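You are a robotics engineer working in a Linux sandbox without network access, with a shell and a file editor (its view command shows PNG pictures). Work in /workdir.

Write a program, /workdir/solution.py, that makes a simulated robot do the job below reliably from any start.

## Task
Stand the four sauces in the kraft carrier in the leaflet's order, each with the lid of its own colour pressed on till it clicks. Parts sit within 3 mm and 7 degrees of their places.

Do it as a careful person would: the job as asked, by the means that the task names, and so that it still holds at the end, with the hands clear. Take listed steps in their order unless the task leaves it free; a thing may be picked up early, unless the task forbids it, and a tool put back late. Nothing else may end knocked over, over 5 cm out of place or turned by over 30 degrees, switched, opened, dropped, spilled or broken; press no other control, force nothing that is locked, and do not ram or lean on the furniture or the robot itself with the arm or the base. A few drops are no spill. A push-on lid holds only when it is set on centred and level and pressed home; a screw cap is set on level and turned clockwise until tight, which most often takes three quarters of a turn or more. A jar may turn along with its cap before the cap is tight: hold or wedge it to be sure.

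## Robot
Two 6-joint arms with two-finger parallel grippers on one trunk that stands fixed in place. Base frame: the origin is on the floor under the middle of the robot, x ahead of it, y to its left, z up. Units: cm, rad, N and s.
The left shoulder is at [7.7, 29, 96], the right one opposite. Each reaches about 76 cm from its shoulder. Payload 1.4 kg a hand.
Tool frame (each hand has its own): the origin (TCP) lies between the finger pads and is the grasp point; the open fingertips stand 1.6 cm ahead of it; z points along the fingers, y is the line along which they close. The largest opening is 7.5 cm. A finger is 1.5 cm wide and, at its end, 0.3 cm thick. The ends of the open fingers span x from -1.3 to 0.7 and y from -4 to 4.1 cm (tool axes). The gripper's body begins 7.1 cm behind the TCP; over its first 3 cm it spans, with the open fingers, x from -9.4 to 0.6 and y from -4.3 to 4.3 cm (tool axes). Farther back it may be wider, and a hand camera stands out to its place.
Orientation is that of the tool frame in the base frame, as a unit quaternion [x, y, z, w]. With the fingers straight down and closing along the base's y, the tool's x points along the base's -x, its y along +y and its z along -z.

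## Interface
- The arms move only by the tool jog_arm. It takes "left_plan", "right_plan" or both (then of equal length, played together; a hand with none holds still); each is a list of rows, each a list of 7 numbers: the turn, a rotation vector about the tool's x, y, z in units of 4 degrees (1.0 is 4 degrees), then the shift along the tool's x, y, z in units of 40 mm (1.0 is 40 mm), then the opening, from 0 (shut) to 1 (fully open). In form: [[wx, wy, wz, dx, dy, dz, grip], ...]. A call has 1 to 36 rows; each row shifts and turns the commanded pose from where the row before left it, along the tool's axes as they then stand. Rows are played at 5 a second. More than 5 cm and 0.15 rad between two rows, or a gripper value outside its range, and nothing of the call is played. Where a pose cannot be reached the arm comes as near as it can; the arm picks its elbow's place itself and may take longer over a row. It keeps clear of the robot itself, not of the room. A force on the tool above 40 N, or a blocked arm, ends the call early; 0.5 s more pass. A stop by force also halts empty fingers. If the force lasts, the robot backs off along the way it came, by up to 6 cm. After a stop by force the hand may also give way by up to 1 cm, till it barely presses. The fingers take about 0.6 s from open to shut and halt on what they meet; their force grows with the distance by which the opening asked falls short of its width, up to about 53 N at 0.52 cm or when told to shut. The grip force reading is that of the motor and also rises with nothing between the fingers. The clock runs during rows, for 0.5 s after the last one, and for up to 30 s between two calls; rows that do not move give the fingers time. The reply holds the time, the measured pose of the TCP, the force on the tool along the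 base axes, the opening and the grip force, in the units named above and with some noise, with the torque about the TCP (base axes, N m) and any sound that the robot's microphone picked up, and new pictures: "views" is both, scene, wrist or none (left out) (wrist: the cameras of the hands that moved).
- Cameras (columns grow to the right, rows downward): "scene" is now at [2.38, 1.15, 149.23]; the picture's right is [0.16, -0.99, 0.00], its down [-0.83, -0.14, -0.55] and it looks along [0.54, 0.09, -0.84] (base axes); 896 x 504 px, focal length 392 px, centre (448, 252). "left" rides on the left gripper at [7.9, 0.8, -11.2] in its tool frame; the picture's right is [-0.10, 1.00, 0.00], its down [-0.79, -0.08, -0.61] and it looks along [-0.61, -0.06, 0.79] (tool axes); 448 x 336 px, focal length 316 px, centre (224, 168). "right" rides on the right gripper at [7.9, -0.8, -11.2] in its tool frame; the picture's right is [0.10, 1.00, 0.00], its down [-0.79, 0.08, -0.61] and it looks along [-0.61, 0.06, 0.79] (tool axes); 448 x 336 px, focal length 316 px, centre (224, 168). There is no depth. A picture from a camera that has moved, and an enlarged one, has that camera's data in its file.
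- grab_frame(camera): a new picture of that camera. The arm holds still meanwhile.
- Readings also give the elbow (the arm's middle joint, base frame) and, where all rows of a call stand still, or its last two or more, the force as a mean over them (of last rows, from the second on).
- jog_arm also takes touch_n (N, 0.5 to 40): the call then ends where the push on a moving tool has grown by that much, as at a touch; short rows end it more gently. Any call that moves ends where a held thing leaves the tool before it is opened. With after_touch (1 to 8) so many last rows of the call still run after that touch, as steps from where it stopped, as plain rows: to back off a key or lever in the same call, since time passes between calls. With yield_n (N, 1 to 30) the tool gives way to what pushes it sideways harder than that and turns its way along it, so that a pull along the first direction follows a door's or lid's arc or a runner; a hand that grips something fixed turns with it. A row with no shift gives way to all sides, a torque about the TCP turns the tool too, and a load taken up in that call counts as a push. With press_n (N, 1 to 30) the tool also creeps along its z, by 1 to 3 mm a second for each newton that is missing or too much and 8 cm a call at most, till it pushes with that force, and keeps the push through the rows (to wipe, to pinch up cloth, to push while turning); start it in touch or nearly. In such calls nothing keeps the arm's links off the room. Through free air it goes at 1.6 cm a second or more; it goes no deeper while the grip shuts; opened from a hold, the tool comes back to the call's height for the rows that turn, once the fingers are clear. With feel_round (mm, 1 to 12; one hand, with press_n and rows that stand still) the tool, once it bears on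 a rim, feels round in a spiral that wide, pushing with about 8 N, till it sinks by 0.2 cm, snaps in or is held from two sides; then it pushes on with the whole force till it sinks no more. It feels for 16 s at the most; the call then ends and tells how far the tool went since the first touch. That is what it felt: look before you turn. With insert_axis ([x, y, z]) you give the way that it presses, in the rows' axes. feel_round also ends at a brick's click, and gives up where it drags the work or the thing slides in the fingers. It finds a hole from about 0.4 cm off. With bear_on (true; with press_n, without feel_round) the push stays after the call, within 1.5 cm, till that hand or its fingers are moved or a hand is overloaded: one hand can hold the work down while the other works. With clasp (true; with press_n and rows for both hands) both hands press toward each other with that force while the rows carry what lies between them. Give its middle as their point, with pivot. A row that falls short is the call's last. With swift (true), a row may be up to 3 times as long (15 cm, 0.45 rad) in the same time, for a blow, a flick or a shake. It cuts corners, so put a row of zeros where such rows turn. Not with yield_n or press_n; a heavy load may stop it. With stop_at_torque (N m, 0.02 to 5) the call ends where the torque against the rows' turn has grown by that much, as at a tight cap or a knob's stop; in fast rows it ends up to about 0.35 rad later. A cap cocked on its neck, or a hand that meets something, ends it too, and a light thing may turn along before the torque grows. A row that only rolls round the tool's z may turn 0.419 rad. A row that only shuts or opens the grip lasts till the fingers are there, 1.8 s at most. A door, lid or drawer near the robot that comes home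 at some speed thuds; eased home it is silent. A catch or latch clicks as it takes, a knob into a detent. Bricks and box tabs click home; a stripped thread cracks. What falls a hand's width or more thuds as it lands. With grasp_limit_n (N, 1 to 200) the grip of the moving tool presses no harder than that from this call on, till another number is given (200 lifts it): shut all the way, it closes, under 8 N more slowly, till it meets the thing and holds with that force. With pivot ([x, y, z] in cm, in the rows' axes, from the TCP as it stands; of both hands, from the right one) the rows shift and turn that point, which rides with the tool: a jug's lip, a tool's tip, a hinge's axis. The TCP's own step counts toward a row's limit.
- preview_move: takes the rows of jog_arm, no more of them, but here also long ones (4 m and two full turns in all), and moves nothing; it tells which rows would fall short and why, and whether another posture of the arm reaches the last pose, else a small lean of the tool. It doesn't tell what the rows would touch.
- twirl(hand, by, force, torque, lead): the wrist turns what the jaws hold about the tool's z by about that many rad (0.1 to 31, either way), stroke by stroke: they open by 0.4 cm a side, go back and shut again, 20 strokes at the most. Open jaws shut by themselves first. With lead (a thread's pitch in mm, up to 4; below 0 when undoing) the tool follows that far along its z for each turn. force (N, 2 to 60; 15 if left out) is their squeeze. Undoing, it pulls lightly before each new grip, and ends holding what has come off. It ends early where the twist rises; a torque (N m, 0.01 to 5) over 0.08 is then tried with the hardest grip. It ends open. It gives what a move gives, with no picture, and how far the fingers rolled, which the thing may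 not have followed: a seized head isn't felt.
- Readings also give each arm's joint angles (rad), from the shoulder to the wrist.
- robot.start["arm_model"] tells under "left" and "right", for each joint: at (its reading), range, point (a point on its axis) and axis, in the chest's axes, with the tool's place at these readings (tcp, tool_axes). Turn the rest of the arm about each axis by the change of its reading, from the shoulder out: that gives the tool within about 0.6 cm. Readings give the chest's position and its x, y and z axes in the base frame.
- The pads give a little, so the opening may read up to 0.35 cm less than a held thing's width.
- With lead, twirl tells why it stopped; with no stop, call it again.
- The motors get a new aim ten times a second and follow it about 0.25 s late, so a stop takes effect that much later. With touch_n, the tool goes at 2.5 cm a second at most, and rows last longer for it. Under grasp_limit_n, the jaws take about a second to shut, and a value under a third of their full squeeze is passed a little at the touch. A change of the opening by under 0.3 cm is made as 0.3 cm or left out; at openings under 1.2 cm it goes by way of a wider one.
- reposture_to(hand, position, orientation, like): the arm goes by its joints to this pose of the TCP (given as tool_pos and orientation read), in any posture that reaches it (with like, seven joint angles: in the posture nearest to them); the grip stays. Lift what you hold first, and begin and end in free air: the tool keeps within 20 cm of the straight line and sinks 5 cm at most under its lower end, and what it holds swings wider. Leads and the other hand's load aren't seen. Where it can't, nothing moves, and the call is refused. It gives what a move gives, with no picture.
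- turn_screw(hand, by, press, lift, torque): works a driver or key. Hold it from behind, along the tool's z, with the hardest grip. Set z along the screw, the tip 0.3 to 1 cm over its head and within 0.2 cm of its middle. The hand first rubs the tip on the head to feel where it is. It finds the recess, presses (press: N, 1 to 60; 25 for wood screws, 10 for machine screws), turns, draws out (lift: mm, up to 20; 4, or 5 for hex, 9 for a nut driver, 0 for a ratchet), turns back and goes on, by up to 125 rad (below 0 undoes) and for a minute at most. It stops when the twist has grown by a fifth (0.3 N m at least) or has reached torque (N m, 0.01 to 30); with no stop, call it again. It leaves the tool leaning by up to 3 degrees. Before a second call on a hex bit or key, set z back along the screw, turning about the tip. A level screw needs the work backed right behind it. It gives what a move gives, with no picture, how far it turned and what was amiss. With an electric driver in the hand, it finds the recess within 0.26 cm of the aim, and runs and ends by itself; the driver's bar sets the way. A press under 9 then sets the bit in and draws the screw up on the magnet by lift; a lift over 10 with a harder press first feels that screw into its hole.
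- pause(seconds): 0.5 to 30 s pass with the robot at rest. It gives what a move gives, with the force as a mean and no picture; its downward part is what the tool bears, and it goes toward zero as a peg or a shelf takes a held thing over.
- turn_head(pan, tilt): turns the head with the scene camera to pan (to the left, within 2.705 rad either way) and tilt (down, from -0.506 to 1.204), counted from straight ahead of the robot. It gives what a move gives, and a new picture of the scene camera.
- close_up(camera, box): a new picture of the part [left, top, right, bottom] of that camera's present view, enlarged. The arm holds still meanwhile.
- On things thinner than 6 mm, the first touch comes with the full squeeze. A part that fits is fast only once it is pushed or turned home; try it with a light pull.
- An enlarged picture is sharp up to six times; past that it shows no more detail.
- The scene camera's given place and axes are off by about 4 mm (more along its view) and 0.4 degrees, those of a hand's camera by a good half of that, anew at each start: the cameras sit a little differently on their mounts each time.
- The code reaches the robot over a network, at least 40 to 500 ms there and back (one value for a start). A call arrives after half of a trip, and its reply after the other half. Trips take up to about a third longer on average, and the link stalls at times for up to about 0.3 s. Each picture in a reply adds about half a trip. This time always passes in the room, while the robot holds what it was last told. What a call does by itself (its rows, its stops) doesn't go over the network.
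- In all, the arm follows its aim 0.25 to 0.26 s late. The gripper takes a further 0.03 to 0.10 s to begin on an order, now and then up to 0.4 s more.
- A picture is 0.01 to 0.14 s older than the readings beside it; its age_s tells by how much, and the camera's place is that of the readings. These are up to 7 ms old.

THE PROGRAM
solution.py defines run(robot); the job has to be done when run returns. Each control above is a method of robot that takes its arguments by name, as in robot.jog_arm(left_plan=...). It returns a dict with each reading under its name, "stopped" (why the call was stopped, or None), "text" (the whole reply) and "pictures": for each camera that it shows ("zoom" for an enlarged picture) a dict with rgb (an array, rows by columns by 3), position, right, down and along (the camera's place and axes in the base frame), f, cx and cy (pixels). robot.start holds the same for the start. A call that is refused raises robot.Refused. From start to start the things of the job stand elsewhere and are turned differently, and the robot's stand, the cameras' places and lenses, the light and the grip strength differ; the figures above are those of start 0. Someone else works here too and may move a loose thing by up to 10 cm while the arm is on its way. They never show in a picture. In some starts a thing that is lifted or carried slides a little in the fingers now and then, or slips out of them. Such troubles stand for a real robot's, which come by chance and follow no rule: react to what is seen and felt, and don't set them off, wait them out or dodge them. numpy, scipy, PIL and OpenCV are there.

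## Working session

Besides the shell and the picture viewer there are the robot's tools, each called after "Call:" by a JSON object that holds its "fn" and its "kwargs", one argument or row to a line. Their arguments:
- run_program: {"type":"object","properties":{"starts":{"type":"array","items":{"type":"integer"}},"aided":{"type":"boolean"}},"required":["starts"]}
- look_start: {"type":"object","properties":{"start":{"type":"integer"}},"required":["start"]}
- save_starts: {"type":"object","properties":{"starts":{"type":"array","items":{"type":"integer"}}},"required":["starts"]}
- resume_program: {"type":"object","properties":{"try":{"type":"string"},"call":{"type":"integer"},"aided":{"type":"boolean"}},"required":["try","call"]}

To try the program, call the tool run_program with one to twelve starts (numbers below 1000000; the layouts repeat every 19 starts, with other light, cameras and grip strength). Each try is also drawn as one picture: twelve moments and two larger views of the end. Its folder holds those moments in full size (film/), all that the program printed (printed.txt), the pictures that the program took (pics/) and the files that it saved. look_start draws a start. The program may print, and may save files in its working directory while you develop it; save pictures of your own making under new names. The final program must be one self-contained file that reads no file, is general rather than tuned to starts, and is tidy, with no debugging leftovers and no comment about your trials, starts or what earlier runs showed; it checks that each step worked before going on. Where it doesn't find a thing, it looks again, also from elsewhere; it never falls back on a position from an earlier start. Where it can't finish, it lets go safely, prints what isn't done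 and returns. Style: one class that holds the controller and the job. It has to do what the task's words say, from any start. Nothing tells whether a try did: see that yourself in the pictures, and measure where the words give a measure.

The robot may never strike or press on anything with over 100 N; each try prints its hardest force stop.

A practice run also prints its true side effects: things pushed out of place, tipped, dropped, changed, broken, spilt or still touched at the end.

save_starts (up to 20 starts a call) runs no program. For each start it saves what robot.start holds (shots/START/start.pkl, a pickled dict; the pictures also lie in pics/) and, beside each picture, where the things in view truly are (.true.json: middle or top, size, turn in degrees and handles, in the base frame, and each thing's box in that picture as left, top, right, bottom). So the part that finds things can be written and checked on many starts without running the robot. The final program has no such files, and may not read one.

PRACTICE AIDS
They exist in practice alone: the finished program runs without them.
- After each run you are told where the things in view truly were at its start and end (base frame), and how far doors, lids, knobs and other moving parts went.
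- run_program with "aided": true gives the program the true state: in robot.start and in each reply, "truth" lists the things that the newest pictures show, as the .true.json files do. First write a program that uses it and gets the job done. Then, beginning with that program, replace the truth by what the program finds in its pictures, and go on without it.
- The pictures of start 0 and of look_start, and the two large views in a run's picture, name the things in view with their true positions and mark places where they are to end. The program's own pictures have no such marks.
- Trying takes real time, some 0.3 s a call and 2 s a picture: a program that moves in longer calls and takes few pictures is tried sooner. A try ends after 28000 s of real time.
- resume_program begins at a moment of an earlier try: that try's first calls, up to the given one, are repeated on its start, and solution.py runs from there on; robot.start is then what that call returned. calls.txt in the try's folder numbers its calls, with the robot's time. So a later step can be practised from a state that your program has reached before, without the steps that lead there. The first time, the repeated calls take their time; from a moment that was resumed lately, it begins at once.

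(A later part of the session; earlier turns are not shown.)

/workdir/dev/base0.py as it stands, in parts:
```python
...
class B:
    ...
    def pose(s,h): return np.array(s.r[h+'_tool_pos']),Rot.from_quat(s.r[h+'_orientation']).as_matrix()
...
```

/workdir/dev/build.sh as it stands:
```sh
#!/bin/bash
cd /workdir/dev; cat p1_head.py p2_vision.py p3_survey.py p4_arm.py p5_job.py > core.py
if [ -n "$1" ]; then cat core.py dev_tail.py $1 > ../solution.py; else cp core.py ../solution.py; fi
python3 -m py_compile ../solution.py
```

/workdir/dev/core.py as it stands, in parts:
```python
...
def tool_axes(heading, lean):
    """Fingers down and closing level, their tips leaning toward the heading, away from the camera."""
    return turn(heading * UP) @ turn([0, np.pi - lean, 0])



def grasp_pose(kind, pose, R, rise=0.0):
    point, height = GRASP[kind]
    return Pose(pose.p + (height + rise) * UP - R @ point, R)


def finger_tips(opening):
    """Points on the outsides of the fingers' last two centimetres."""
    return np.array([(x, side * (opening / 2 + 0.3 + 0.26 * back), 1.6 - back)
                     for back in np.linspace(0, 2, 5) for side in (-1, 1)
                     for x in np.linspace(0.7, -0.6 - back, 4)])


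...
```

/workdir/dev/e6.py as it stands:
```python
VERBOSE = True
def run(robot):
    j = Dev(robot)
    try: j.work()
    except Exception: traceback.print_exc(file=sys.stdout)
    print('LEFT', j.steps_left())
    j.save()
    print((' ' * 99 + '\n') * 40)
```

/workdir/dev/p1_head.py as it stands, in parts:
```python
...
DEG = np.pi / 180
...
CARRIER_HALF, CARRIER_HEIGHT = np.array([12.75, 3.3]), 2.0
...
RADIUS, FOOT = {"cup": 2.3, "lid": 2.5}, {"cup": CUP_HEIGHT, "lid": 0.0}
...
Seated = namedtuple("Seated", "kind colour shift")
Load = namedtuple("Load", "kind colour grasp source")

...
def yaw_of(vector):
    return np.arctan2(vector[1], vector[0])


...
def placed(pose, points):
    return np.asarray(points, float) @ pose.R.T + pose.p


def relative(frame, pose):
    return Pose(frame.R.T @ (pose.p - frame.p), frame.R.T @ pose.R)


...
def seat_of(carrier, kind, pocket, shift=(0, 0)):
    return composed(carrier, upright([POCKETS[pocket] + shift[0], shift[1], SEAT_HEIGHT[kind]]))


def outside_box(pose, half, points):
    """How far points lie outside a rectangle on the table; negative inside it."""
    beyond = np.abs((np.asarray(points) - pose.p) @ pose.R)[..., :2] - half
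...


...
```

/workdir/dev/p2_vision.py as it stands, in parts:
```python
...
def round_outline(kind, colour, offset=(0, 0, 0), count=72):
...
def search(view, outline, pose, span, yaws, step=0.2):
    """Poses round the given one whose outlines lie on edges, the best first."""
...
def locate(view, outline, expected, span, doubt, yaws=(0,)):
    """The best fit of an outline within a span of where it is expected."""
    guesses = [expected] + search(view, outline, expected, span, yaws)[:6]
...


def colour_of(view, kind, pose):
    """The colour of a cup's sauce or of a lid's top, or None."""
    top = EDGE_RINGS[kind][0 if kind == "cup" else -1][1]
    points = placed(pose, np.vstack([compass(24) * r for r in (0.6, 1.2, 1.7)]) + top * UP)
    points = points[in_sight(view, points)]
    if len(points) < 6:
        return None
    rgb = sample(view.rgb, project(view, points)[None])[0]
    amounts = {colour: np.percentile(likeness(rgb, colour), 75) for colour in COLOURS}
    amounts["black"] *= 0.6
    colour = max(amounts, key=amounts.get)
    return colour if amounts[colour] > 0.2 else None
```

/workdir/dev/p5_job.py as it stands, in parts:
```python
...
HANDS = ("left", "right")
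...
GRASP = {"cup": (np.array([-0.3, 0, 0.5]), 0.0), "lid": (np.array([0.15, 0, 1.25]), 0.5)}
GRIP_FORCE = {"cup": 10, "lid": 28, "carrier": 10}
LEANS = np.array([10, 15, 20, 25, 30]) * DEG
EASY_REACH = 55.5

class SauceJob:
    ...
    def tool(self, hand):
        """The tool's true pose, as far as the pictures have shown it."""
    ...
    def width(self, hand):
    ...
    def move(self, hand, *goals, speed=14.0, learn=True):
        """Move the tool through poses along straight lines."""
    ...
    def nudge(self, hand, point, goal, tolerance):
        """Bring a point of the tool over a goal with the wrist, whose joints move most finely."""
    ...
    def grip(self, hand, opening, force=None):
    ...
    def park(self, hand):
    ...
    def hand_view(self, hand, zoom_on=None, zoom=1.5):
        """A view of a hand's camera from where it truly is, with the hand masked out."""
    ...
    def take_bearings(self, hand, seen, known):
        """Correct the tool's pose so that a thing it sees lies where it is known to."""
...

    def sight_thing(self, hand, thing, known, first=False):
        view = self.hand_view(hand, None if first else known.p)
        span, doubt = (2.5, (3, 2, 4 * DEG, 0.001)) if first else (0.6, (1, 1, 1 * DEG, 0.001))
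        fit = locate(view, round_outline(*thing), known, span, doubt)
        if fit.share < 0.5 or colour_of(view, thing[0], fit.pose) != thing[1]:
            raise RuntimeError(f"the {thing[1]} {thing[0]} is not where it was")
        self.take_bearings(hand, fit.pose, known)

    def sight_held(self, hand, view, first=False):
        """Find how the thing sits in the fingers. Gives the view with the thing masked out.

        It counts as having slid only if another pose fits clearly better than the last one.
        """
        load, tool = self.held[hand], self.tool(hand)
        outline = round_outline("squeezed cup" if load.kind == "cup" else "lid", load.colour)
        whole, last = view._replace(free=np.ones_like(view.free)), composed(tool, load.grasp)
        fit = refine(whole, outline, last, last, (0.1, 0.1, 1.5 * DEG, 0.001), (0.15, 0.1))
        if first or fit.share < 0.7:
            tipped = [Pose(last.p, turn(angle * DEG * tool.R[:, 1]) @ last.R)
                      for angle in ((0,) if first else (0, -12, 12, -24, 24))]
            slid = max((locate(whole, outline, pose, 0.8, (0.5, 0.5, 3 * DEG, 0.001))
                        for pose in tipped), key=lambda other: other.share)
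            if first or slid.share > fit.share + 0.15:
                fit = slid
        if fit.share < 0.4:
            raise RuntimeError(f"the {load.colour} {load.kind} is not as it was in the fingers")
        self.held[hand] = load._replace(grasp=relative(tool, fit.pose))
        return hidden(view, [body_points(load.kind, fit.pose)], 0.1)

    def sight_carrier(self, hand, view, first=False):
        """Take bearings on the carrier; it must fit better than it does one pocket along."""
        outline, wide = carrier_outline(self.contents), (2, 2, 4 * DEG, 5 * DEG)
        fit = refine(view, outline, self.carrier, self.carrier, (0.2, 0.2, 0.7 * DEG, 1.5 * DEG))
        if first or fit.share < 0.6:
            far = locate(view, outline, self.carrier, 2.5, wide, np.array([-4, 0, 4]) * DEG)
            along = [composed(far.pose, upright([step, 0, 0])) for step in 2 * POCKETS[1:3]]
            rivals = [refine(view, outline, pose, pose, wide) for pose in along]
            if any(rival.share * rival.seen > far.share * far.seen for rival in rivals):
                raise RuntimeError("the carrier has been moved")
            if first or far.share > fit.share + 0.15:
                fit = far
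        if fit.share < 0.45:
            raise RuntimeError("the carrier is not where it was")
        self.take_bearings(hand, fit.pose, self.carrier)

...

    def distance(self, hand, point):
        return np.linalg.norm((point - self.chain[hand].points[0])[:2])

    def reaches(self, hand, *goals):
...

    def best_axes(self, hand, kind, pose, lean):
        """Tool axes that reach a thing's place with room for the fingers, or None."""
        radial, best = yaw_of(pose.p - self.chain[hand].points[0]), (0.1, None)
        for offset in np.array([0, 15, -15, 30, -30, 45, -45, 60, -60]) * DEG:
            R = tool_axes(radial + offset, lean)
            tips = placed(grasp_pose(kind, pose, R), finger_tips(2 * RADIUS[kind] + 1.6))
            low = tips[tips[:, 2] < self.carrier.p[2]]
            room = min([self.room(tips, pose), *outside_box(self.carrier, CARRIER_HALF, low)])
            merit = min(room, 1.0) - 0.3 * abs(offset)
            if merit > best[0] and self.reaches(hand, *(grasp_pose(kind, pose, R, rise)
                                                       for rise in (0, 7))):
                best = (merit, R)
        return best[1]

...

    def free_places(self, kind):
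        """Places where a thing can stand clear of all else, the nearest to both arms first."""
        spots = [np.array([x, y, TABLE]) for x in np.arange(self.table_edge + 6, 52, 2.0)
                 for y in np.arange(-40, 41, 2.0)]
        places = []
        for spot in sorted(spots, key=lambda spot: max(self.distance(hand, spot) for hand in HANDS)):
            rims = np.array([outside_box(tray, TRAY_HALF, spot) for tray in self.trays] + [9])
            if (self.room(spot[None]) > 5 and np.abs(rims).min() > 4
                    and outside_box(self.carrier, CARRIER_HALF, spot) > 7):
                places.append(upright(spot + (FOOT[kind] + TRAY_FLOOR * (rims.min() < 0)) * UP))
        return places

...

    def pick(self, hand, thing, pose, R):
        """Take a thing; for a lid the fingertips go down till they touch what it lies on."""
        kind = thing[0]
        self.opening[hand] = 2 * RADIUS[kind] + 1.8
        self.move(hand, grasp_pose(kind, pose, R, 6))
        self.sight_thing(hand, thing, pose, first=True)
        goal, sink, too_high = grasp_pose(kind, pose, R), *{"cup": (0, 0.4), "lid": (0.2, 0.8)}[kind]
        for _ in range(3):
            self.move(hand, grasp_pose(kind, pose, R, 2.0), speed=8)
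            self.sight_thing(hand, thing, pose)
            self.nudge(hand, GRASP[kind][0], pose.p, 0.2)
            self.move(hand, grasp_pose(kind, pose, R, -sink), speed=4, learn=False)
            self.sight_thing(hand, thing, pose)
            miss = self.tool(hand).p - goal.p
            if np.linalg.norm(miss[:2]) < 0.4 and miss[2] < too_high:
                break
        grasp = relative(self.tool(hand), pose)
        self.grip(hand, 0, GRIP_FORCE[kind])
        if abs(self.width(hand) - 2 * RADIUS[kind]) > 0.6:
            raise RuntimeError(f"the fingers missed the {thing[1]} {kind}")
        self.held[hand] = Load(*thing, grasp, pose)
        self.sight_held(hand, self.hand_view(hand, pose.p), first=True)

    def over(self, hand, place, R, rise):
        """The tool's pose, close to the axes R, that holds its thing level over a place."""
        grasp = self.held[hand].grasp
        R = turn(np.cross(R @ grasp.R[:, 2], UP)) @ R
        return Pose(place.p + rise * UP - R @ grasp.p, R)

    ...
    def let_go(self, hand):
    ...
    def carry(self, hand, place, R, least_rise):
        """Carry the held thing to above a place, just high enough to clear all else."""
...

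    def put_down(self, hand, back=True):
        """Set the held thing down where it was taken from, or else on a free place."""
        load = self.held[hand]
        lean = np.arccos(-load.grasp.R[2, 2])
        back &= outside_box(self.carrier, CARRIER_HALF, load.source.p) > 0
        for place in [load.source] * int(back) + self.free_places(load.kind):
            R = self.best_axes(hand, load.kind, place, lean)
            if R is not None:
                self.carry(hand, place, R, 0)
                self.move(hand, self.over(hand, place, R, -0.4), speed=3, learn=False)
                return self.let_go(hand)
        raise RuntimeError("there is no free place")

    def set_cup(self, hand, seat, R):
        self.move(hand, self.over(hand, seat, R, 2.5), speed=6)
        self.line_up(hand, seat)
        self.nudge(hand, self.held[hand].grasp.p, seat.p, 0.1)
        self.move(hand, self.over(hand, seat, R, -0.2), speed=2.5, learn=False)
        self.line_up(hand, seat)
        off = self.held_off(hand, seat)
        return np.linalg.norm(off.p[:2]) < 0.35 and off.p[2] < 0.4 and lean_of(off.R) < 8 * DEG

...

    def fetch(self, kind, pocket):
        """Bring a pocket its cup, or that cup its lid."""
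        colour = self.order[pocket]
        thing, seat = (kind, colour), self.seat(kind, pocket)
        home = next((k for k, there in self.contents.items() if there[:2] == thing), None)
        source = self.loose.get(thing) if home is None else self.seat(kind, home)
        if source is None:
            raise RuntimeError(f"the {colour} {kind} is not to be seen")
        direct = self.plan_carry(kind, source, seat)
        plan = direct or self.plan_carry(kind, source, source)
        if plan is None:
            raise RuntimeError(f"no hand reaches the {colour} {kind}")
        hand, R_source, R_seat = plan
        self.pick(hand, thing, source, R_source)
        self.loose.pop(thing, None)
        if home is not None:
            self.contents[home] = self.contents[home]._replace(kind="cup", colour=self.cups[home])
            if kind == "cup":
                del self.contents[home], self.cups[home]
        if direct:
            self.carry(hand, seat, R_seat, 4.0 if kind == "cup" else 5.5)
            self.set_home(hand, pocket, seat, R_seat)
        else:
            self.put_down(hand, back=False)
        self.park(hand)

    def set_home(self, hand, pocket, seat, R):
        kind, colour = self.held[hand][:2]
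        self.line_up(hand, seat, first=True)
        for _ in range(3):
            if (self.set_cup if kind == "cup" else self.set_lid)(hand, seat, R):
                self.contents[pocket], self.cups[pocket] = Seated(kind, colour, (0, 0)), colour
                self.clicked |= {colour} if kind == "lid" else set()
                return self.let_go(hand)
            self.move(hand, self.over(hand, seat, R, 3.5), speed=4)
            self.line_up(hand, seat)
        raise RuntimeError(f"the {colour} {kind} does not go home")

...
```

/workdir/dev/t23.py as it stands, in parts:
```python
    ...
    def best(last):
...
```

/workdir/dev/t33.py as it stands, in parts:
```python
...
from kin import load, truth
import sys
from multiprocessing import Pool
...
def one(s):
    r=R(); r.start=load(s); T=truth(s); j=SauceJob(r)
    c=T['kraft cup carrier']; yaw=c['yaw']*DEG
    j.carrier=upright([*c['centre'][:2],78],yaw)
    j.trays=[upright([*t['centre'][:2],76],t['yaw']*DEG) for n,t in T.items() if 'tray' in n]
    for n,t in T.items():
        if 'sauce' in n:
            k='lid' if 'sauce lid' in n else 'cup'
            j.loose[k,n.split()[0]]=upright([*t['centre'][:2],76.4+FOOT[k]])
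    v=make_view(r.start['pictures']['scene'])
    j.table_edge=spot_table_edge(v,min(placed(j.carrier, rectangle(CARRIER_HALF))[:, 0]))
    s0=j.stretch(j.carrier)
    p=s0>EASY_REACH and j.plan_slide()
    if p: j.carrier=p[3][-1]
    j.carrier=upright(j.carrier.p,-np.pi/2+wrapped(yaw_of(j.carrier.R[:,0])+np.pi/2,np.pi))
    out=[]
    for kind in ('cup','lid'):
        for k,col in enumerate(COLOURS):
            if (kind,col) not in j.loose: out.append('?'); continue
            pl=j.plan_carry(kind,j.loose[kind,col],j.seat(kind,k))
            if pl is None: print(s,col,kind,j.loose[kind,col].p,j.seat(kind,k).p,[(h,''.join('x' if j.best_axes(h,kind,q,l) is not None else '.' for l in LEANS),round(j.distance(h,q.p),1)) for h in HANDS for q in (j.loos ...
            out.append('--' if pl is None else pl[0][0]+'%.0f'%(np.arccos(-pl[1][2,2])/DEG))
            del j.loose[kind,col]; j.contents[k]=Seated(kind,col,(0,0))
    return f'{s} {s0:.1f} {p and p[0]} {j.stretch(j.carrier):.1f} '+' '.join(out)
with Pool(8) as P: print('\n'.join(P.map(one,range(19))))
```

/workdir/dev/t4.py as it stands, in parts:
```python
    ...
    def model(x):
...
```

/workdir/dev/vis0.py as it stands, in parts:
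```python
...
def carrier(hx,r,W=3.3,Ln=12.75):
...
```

View /workdir/pics/a.png

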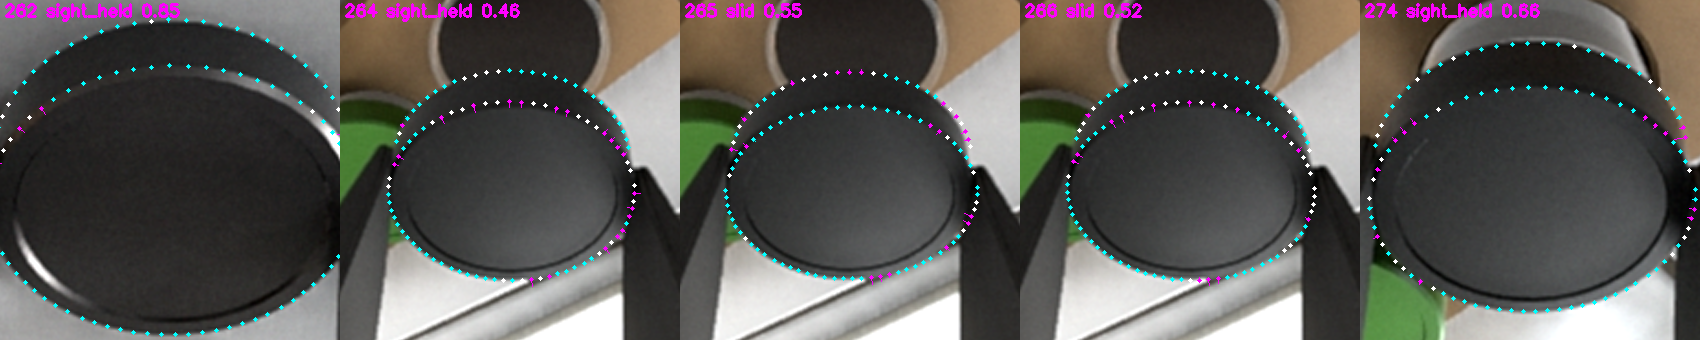

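```bash
cd /workdir/dev; cat > ed.py <<'EOF'
class Ed:
    def __init__(s,f): s.f=f; s.s=open(f).read()
    def rep(s,a,b,n=1):
        assert s.s.count(a)==n or (n==0 and a in s.s),(a,s.s.count(a)); s.s=s.s.replace(a,b)
    def between(s,a,b,new):
        i=s.s.index(a); j=s.s.index(b,i+1); s.s=s.s[:i]+new+s.s[j:]
    def save(s): open(s.f,'w').write(s.s)
EOF
python3 - <<'EOF'
from ed import Ed
e=Ed('p5_job.py')
e.between("    def sight_thing","    def sight_held",'''    def sight_thing(self, hand, thing, known, first=False):
        """Take bearings on a cup or lid, at first from farther off and with a wider search."""
        kind, colour = thing
        view = self.hand_view(hand, None if first else known.p)
        span, doubt = (2.5, (3, 2, 4 * DEG, 0.001)) if first else (0.6, (1, 1, 1 * DEG, 0.001))
        fit = locate(view, round_outline(kind, colour), known, span, doubt)
        found = fit.share > 0.35
        if first:
            found = fit.share > 0.5 and colour_of(view, kind, fit.pose) == colour
        if not found or np.linalg.norm((fit.pose.p - known.p)[:2]) > 2.5 + 0.5 * self.troubles:
            raise RuntimeError(f"the {colour} {kind} is not where it was")
        self.take_bearings(hand, fit.pose, known)

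''')
e.rep("        if fit.share < 0.4:\n            raise RuntimeError(f\"the {load.colour}","        if fit.share < 0.3:\n            raise RuntimeError(f\"the {load.colour}")
e.rep('''            if any(rival.share * rival.seen > far.share * far.seen for rival in rivals):
                raise RuntimeError("the carrier has been moved")
''','''            colours = [(colour_of(view, there.kind, seat_of(far.pose, there.kind, k)), there.colour)
                       for k, there in self.contents.items()]
            if (max(map(support, rivals)) > support(far) + 0.015
                    or any(seen not in (None, known) for seen, known in colours)):
                raise RuntimeError("the carrier has been moved")
''')
e.between("    def best_axes","    def free_places",'''    def finger_room(self, kind, pose, R):
        """The room that fingers have beside a thing, when they are opened just enough for it."""
        tips = placed(grasp_pose(kind, pose, R), finger_tips(2 * RADIUS[kind] + 1.0))
        low = tips[tips[:, 2] < self.carrier.p[2]]
        return min([self.room(tips, pose), *outside_box(self.carrier, CARRIER_HALF, low)])

    def best_axes(self, hand, kind, pose, lean):
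        """The merit of the best tool axes that reach a thing's place, and those axes; or None."""
        if self.distance(hand, pose.p) > FARTHEST:
            return None
        radial, ways = yaw_of(pose.p - self.model[hand].points[0]), []
        for offset in np.arange(-90, 91, 15) * DEG:
            R = tool_axes(radial + offset, lean)
            room = self.finger_room(kind, pose, R)
            if room > 0.1:
                ways.append((min(room, 1.3) - 0.3 * abs(offset), R))
        for merit, R in sorted(ways, key=lambda way: -way[0]):
            if self.reaches(hand, *(grasp_pose(kind, pose, R, rise) for rise in (0, 7))):
                return merit, R
        return None

    def plan_carry(self, kind, source, target):
        """A hand and its axes at both ends, or None; after repeated trouble, the next best.

        The axes lean alike at both ends, so that the thing stays level.
        """
        plans = []
        for lean, hand in itertools.product(LEANS, HANDS):
            taking = self.best_axes(hand, kind, source, lean)
            setting = taking and self.best_axes(hand, kind, target, lean)
            if setting:
                merit = taking[0] + setting[0] - 2.5 * lean - 0.01 * self.distance(hand, source.p)
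                plans.append((merit, (hand, taking[1], setting[1])))
        plans.sort(key=lambda plan: -plan[0])
        return plans[self.troubles // 2 % len(plans)][1] if plans else None

''')
e.rep("EASY_REACH = 55.5","EASY_REACH, FARTHEST = 55.5, 64.0")
e.between("    def pick(","    def over(",'''    def pick(self, hand, thing, R):
        """Take a thing; for a lid the fingertips go down till they touch what it lies on."""
        (kind, colour), pose = thing, self.place_of(thing)
        spare = np.clip(self.finger_room(kind, pose, R) - 0.5, 0, 0.8)
        self.opening[hand] = 2 * RADIUS[kind] + 1.0 + spare
        self.move(hand, grasp_pose(kind, pose, R, 6))
        self.sight_thing(hand, thing, pose, first=True)
        sink, too_high = (0.2, 0.8) if kind == "lid" else (0, 0.4)
        for _ in range(3):
            self.move(hand, grasp_pose(kind, pose, R, 2.0), speed=8)
            self.sight_thing(hand, thing, pose)
            self.nudge(hand, GRASP[kind][0], pose.p, 0.1 + spare / 8)
            self.move(hand, grasp_pose(kind, pose, R, -sink), speed=4, learn=False)
            self.sight_thing(hand, thing, pose)
            miss = self.tool(hand).p - grasp_pose(kind, pose, R).p
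            if np.linalg.norm(miss[:2]) < 0.4 and miss[2] < too_high:
                break
        else:
            raise RuntimeError(f"the fingers do not get round the {colour} {kind}")
        grasp = relative(self.tool(hand), pose)
        self.grip(hand, 0, GRIP_FORCE[kind])
        if abs(self.width(hand) - 2 * RADIUS[kind]) > 0.6:
            raise RuntimeError(f"the fingers missed the {colour} {kind}")
        self.held[hand] = Load(kind, colour, grasp, pose, self.chain[hand])
        self.note_taken(thing)
        self.sight_held(hand, self.hand_view(hand, pose.p), first=True)

''')
e.between("    def put_down(","    def set_cup(",'''    def put_down(self, hand, back=True):
        """Set the held thing down where it was taken from, or else on a free place."""
        load = self.held[hand]
        self.chain[hand] = load.bearings
        lean = np.arccos(-load.grasp.R[2, 2])
        back &= outside_box(self.carrier, CARRIER_HALF, load.source.p) > 0
        for place in [load.source] * int(back) + self.free_places(load.kind):
            way = self.best_axes(hand, load.kind, place, lean)
            if way:
                self.carry(hand, place, way[1], 0)
                self.move(hand, self.over(hand, place, way[1], -0.4), speed=3, learn=False)
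                return self.let_go(hand)
        raise RuntimeError("there is no free place")

''')
e.between("    def fetch(","    def set_home(",'''    def fetch(self, kind, pocket):
        """Bring a pocket its cup, or that cup its lid; or else shift what stands in the way."""
        thing, seat = (kind, self.order[pocket]), self.seat(kind, pocket)
        source, there = self.place_of(thing), self.contents.get(pocket)
        if there and there[:2] not in (thing, ("cup", thing[1])):
            return self.shift_aside([there[:2]])
        plan = self.plan_carry(kind, source, seat)
        if plan is None:
            return self.shift_aside([thing] + [other for other, pose in self.loose.items()
                                               if np.linalg.norm(pose.p - source.p) < 8])
        hand, R_source, R_seat = plan
        self.pick(hand, thing, R_source)
        self.carry(hand, seat, R_seat, 4.0 if kind == "cup" else 5.5)
        self.set_home(hand, pocket, seat, R_seat)
        self.park(hand)

    def shift_aside(self, things):
        """Move the first of some things that a hand can take to a free place."""
        for thing in things:
            plan = self.plan_carry(thing[0], self.place_of(thing), self.place_of(thing))
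            if plan:
                self.pick(plan[0], thing, plan[1])
                self.put_down(plan[0], back=False)
                return self.park(plan[0])
        raise RuntimeError("no hand can take the {1} {0}".format(*things[0]))

''')
e.rep('''    def distance(self, hand, point):
        return np.linalg.norm((point - self.chain[hand].points[0])[:2])
''','''    def place_of(self, thing):
        for pocket, there in self.contents.items():
            if there[:2] == thing:
                return self.seat(there.kind, pocket)
        if thing not in self.loose:
            raise RuntimeError("the {1} {0} is not to be seen".format(*thing))
        return self.loose[thing]

    def note_taken(self, thing):
        self.loose.pop(thing, None)
        for pocket, there in list(self.contents.items()):
            if there[:2] == thing and there.kind == "lid":
                self.contents[pocket] = Seated("cup", self.cups[pocket], there.shift)
            elif there[:2] == thing:
                del self.contents[pocket], self.cups[pocket]

    def distance(self, hand, point):
        return np.linalg.norm((point - self.model[hand].points[0])[:2])
''')
e.save()
e=Ed('p1_head.py'); e.rep('"kind colour grasp source"','"kind colour grasp source bearings"'); e.save()
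e=Ed('p2_vision.py'); e.rep('''def colour_of(''','''def support(fit):
    """How much a fit's visible outline speaks for it, less what speaks against it."""
    return fit.seen * (fit.share - 0.4)


def colour_of('''); e.save()
e=Ed('t33.py'); e.rep("is not None else '.' for l","else '.' for l"); e.rep("import sys","import sys,time"); e.rep("    out=[]\n","    out=[]; t0=time.time()\n"); e.rep("+' '.join(out)","+' '.join(out)+' %.1fs'%((time.time()-t0)/8)")
e.rep("pl[0][0]+'%.0f'%(np.arccos(-pl[1][2,2])/DEG))","pl[0][0]+'%.0f(%.1f,%.1f)'%(np.arccos(-pl[1][2,2])/DEG,min(2,j.finger_room(kind,j.loose[kind,col],pl[1])),min(2,j.finger_room(kind,j.seat(kind,k),pl[2]))))"); e.save()
EOF
./build.sh e6.py; python3 t33.py
```

```text
0 65.0 left 51.7 ? l10(2.0,2.0) l10(2.0,1.9) l15(2.0,1.3) r25(2.0,1.8) r10(2.0,1.8) r20(2.0,1.6) r10(2.0,2.0) 0.4s
1 60.0 right 52.1 l15(2.0,2.0) l10(2.0,2.0) l10(2.0,1.6) l10(2.0,1.7) r20(1.9,2.0) r10(1.9,2.0) r10(2.0,2.0) r10(2.0,2.0) 1.5s
2 58.2 left 52.4 l10(2.0,2.0) l10(2.0,1.4) l10(2.0,1.7) l15(2.0,1.9) r10(1.9,2.0) r10(2.0,1.6) r10(2.0,1.9) r20(2.0,1.6) 0.7s
3 59.2 right 52.1 l20(1.8,2.0) r10(2.0,2.0) l10(2.0,1.3) l10(2.0,1.7) r10(1.9,2.0) r10(1.9,2.0) r10(2.0,2.0) r10(2.0,1.8) 0.5s
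4 60.5 left 52.1 l10(2.0,2.0) l10(2.0,1.2) l10(2.0,1.6) l10(2.0,1.7) r20(2.0,2.0) r10(2.0,2.0) ? r10(2.0,2.0) 0.9s
5 70.1 left 52.1 l10(2.0,2.0) l10(2.0,2.0) l10(2.0,2.0) l20(2.0,2.0) r10(1.9,1.5) r10(2.0,2.0) r10(2.0,1.6) r10(2.0,1.9) 0.8s
6 63.3 right 52.8 l20(2.0,2.0) l20(2.0,1.7) l20(2.0,1.3) l20(2.0,1.5) r20(1.9,2.0) r10(1.9,2.0) r10(2.0,2.0) r10(2.0,2.0) 1.0s
7 67.9 right 52.2 l20(2.0,2.0) l20(2.0,1.5) l20(2.0,1.3) l20(2.0,1.7) r20(1.8,2.0) r10(2.0,2.0) r10(2.0,2.0) r10(2.0,2.0) 0.6s
8 55.9 left 52.6 l15(1.4,2.0) l10(2.0,1.3) l10(2.0,1.8) l10(2.0,1.4) r20(2.0,2.0) r10(2.0,1.8) r10(2.0,1.6) r10(2.0,1.3) 1.0s
9 57.0 left 51.7 l10(2.0,2.0) l10(2.0,1.9) l10(2.0,2.0) l15(2.0,2.0) r10(1.9,2.0) r10(1.9,1.6) r10(2.0,2.0) r10(2.0,1.9) 1.0s
10 67.8 right 51.6 l15(2.0,2.0) l15(2.0,2.0) l15(2.0,1.5) l20(2.0,1.9) r15(2.0,2.0) r10(1.9,2.0) r10(2.0,2.0) r10(2.0,2.0) 1.0s
11 55.5 left 52.2 l10(2.0,2.0) l10(2.0,1.8) l10(2.0,2.0) l20(2.0,2.0) r10(1.9,1.7) r10(1.9,1.3) r10(2.0,1.6) r20(2.0,1.3) 0.8s
12 64.5 right 52.4 ? l10(2.0,2.0) l10(2.0,2.0) l20(2.0,2.0) r10(1.9,1.8) r10(1.9,1.2) r10(2.0,1.7) r10(2.0,1.6) 0.6s
13 67.8 left 52.4 l15(2.0,2.0) l10(2.0,1.9) l10(2.0,1.4) l20(2.0,1.6) r20(2.0,1.8) r10(1.9,1.7) r20(2.0,1.4) r10(2.0,1.8) 0.6s
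14 57.6 left 52.2 l10(1.3,2.0) l10(2.0,1.6) l10(2.0,2.0) l10(2.0,1.6) r20(1.9,2.0) r10(1.9,2.0) r10(2.0,2.0) r10(2.0,1.9) 0.5s
15 56.7 right 52.5 l20(2.0,2.0) l10(2.0,1.4) l10(2.0,1.9) l10(2.0,1.5) r15(1.9,2.0) r10(2.0,1.7) r10(2.0,1.5) r10(2.0,2.0) 0.6s
16 62.0 left 52.6 l10(2.0,2.0) l10(2.0,2.0) l10(2.0,1.4) l20(2.0,1.6) r15(2.0,1.5) r10(2.0,1.4) r10(2.0,1.9) r10(2.0,1.4) 0.5s
17 68.5 right 53.6 l15(2.0,2.0) r20(2.0,2.0) l20(2.0,1.7) l25(2.0,2.0) r15(1.8,2.0) r10(2.0,2.0) r20(2.0,2.0) r10(2.0,2.0) 0.5s
18 60.6 left 52.3 l15(2.0,2.0) l10(2.0,1.2) l10(2.0,1.8) l10(2.0,1.4) r20(2.0,2.0) r10(1.9,1.9) r10(2.0,1.6) r10(2.0,1.2) 0.5s
```

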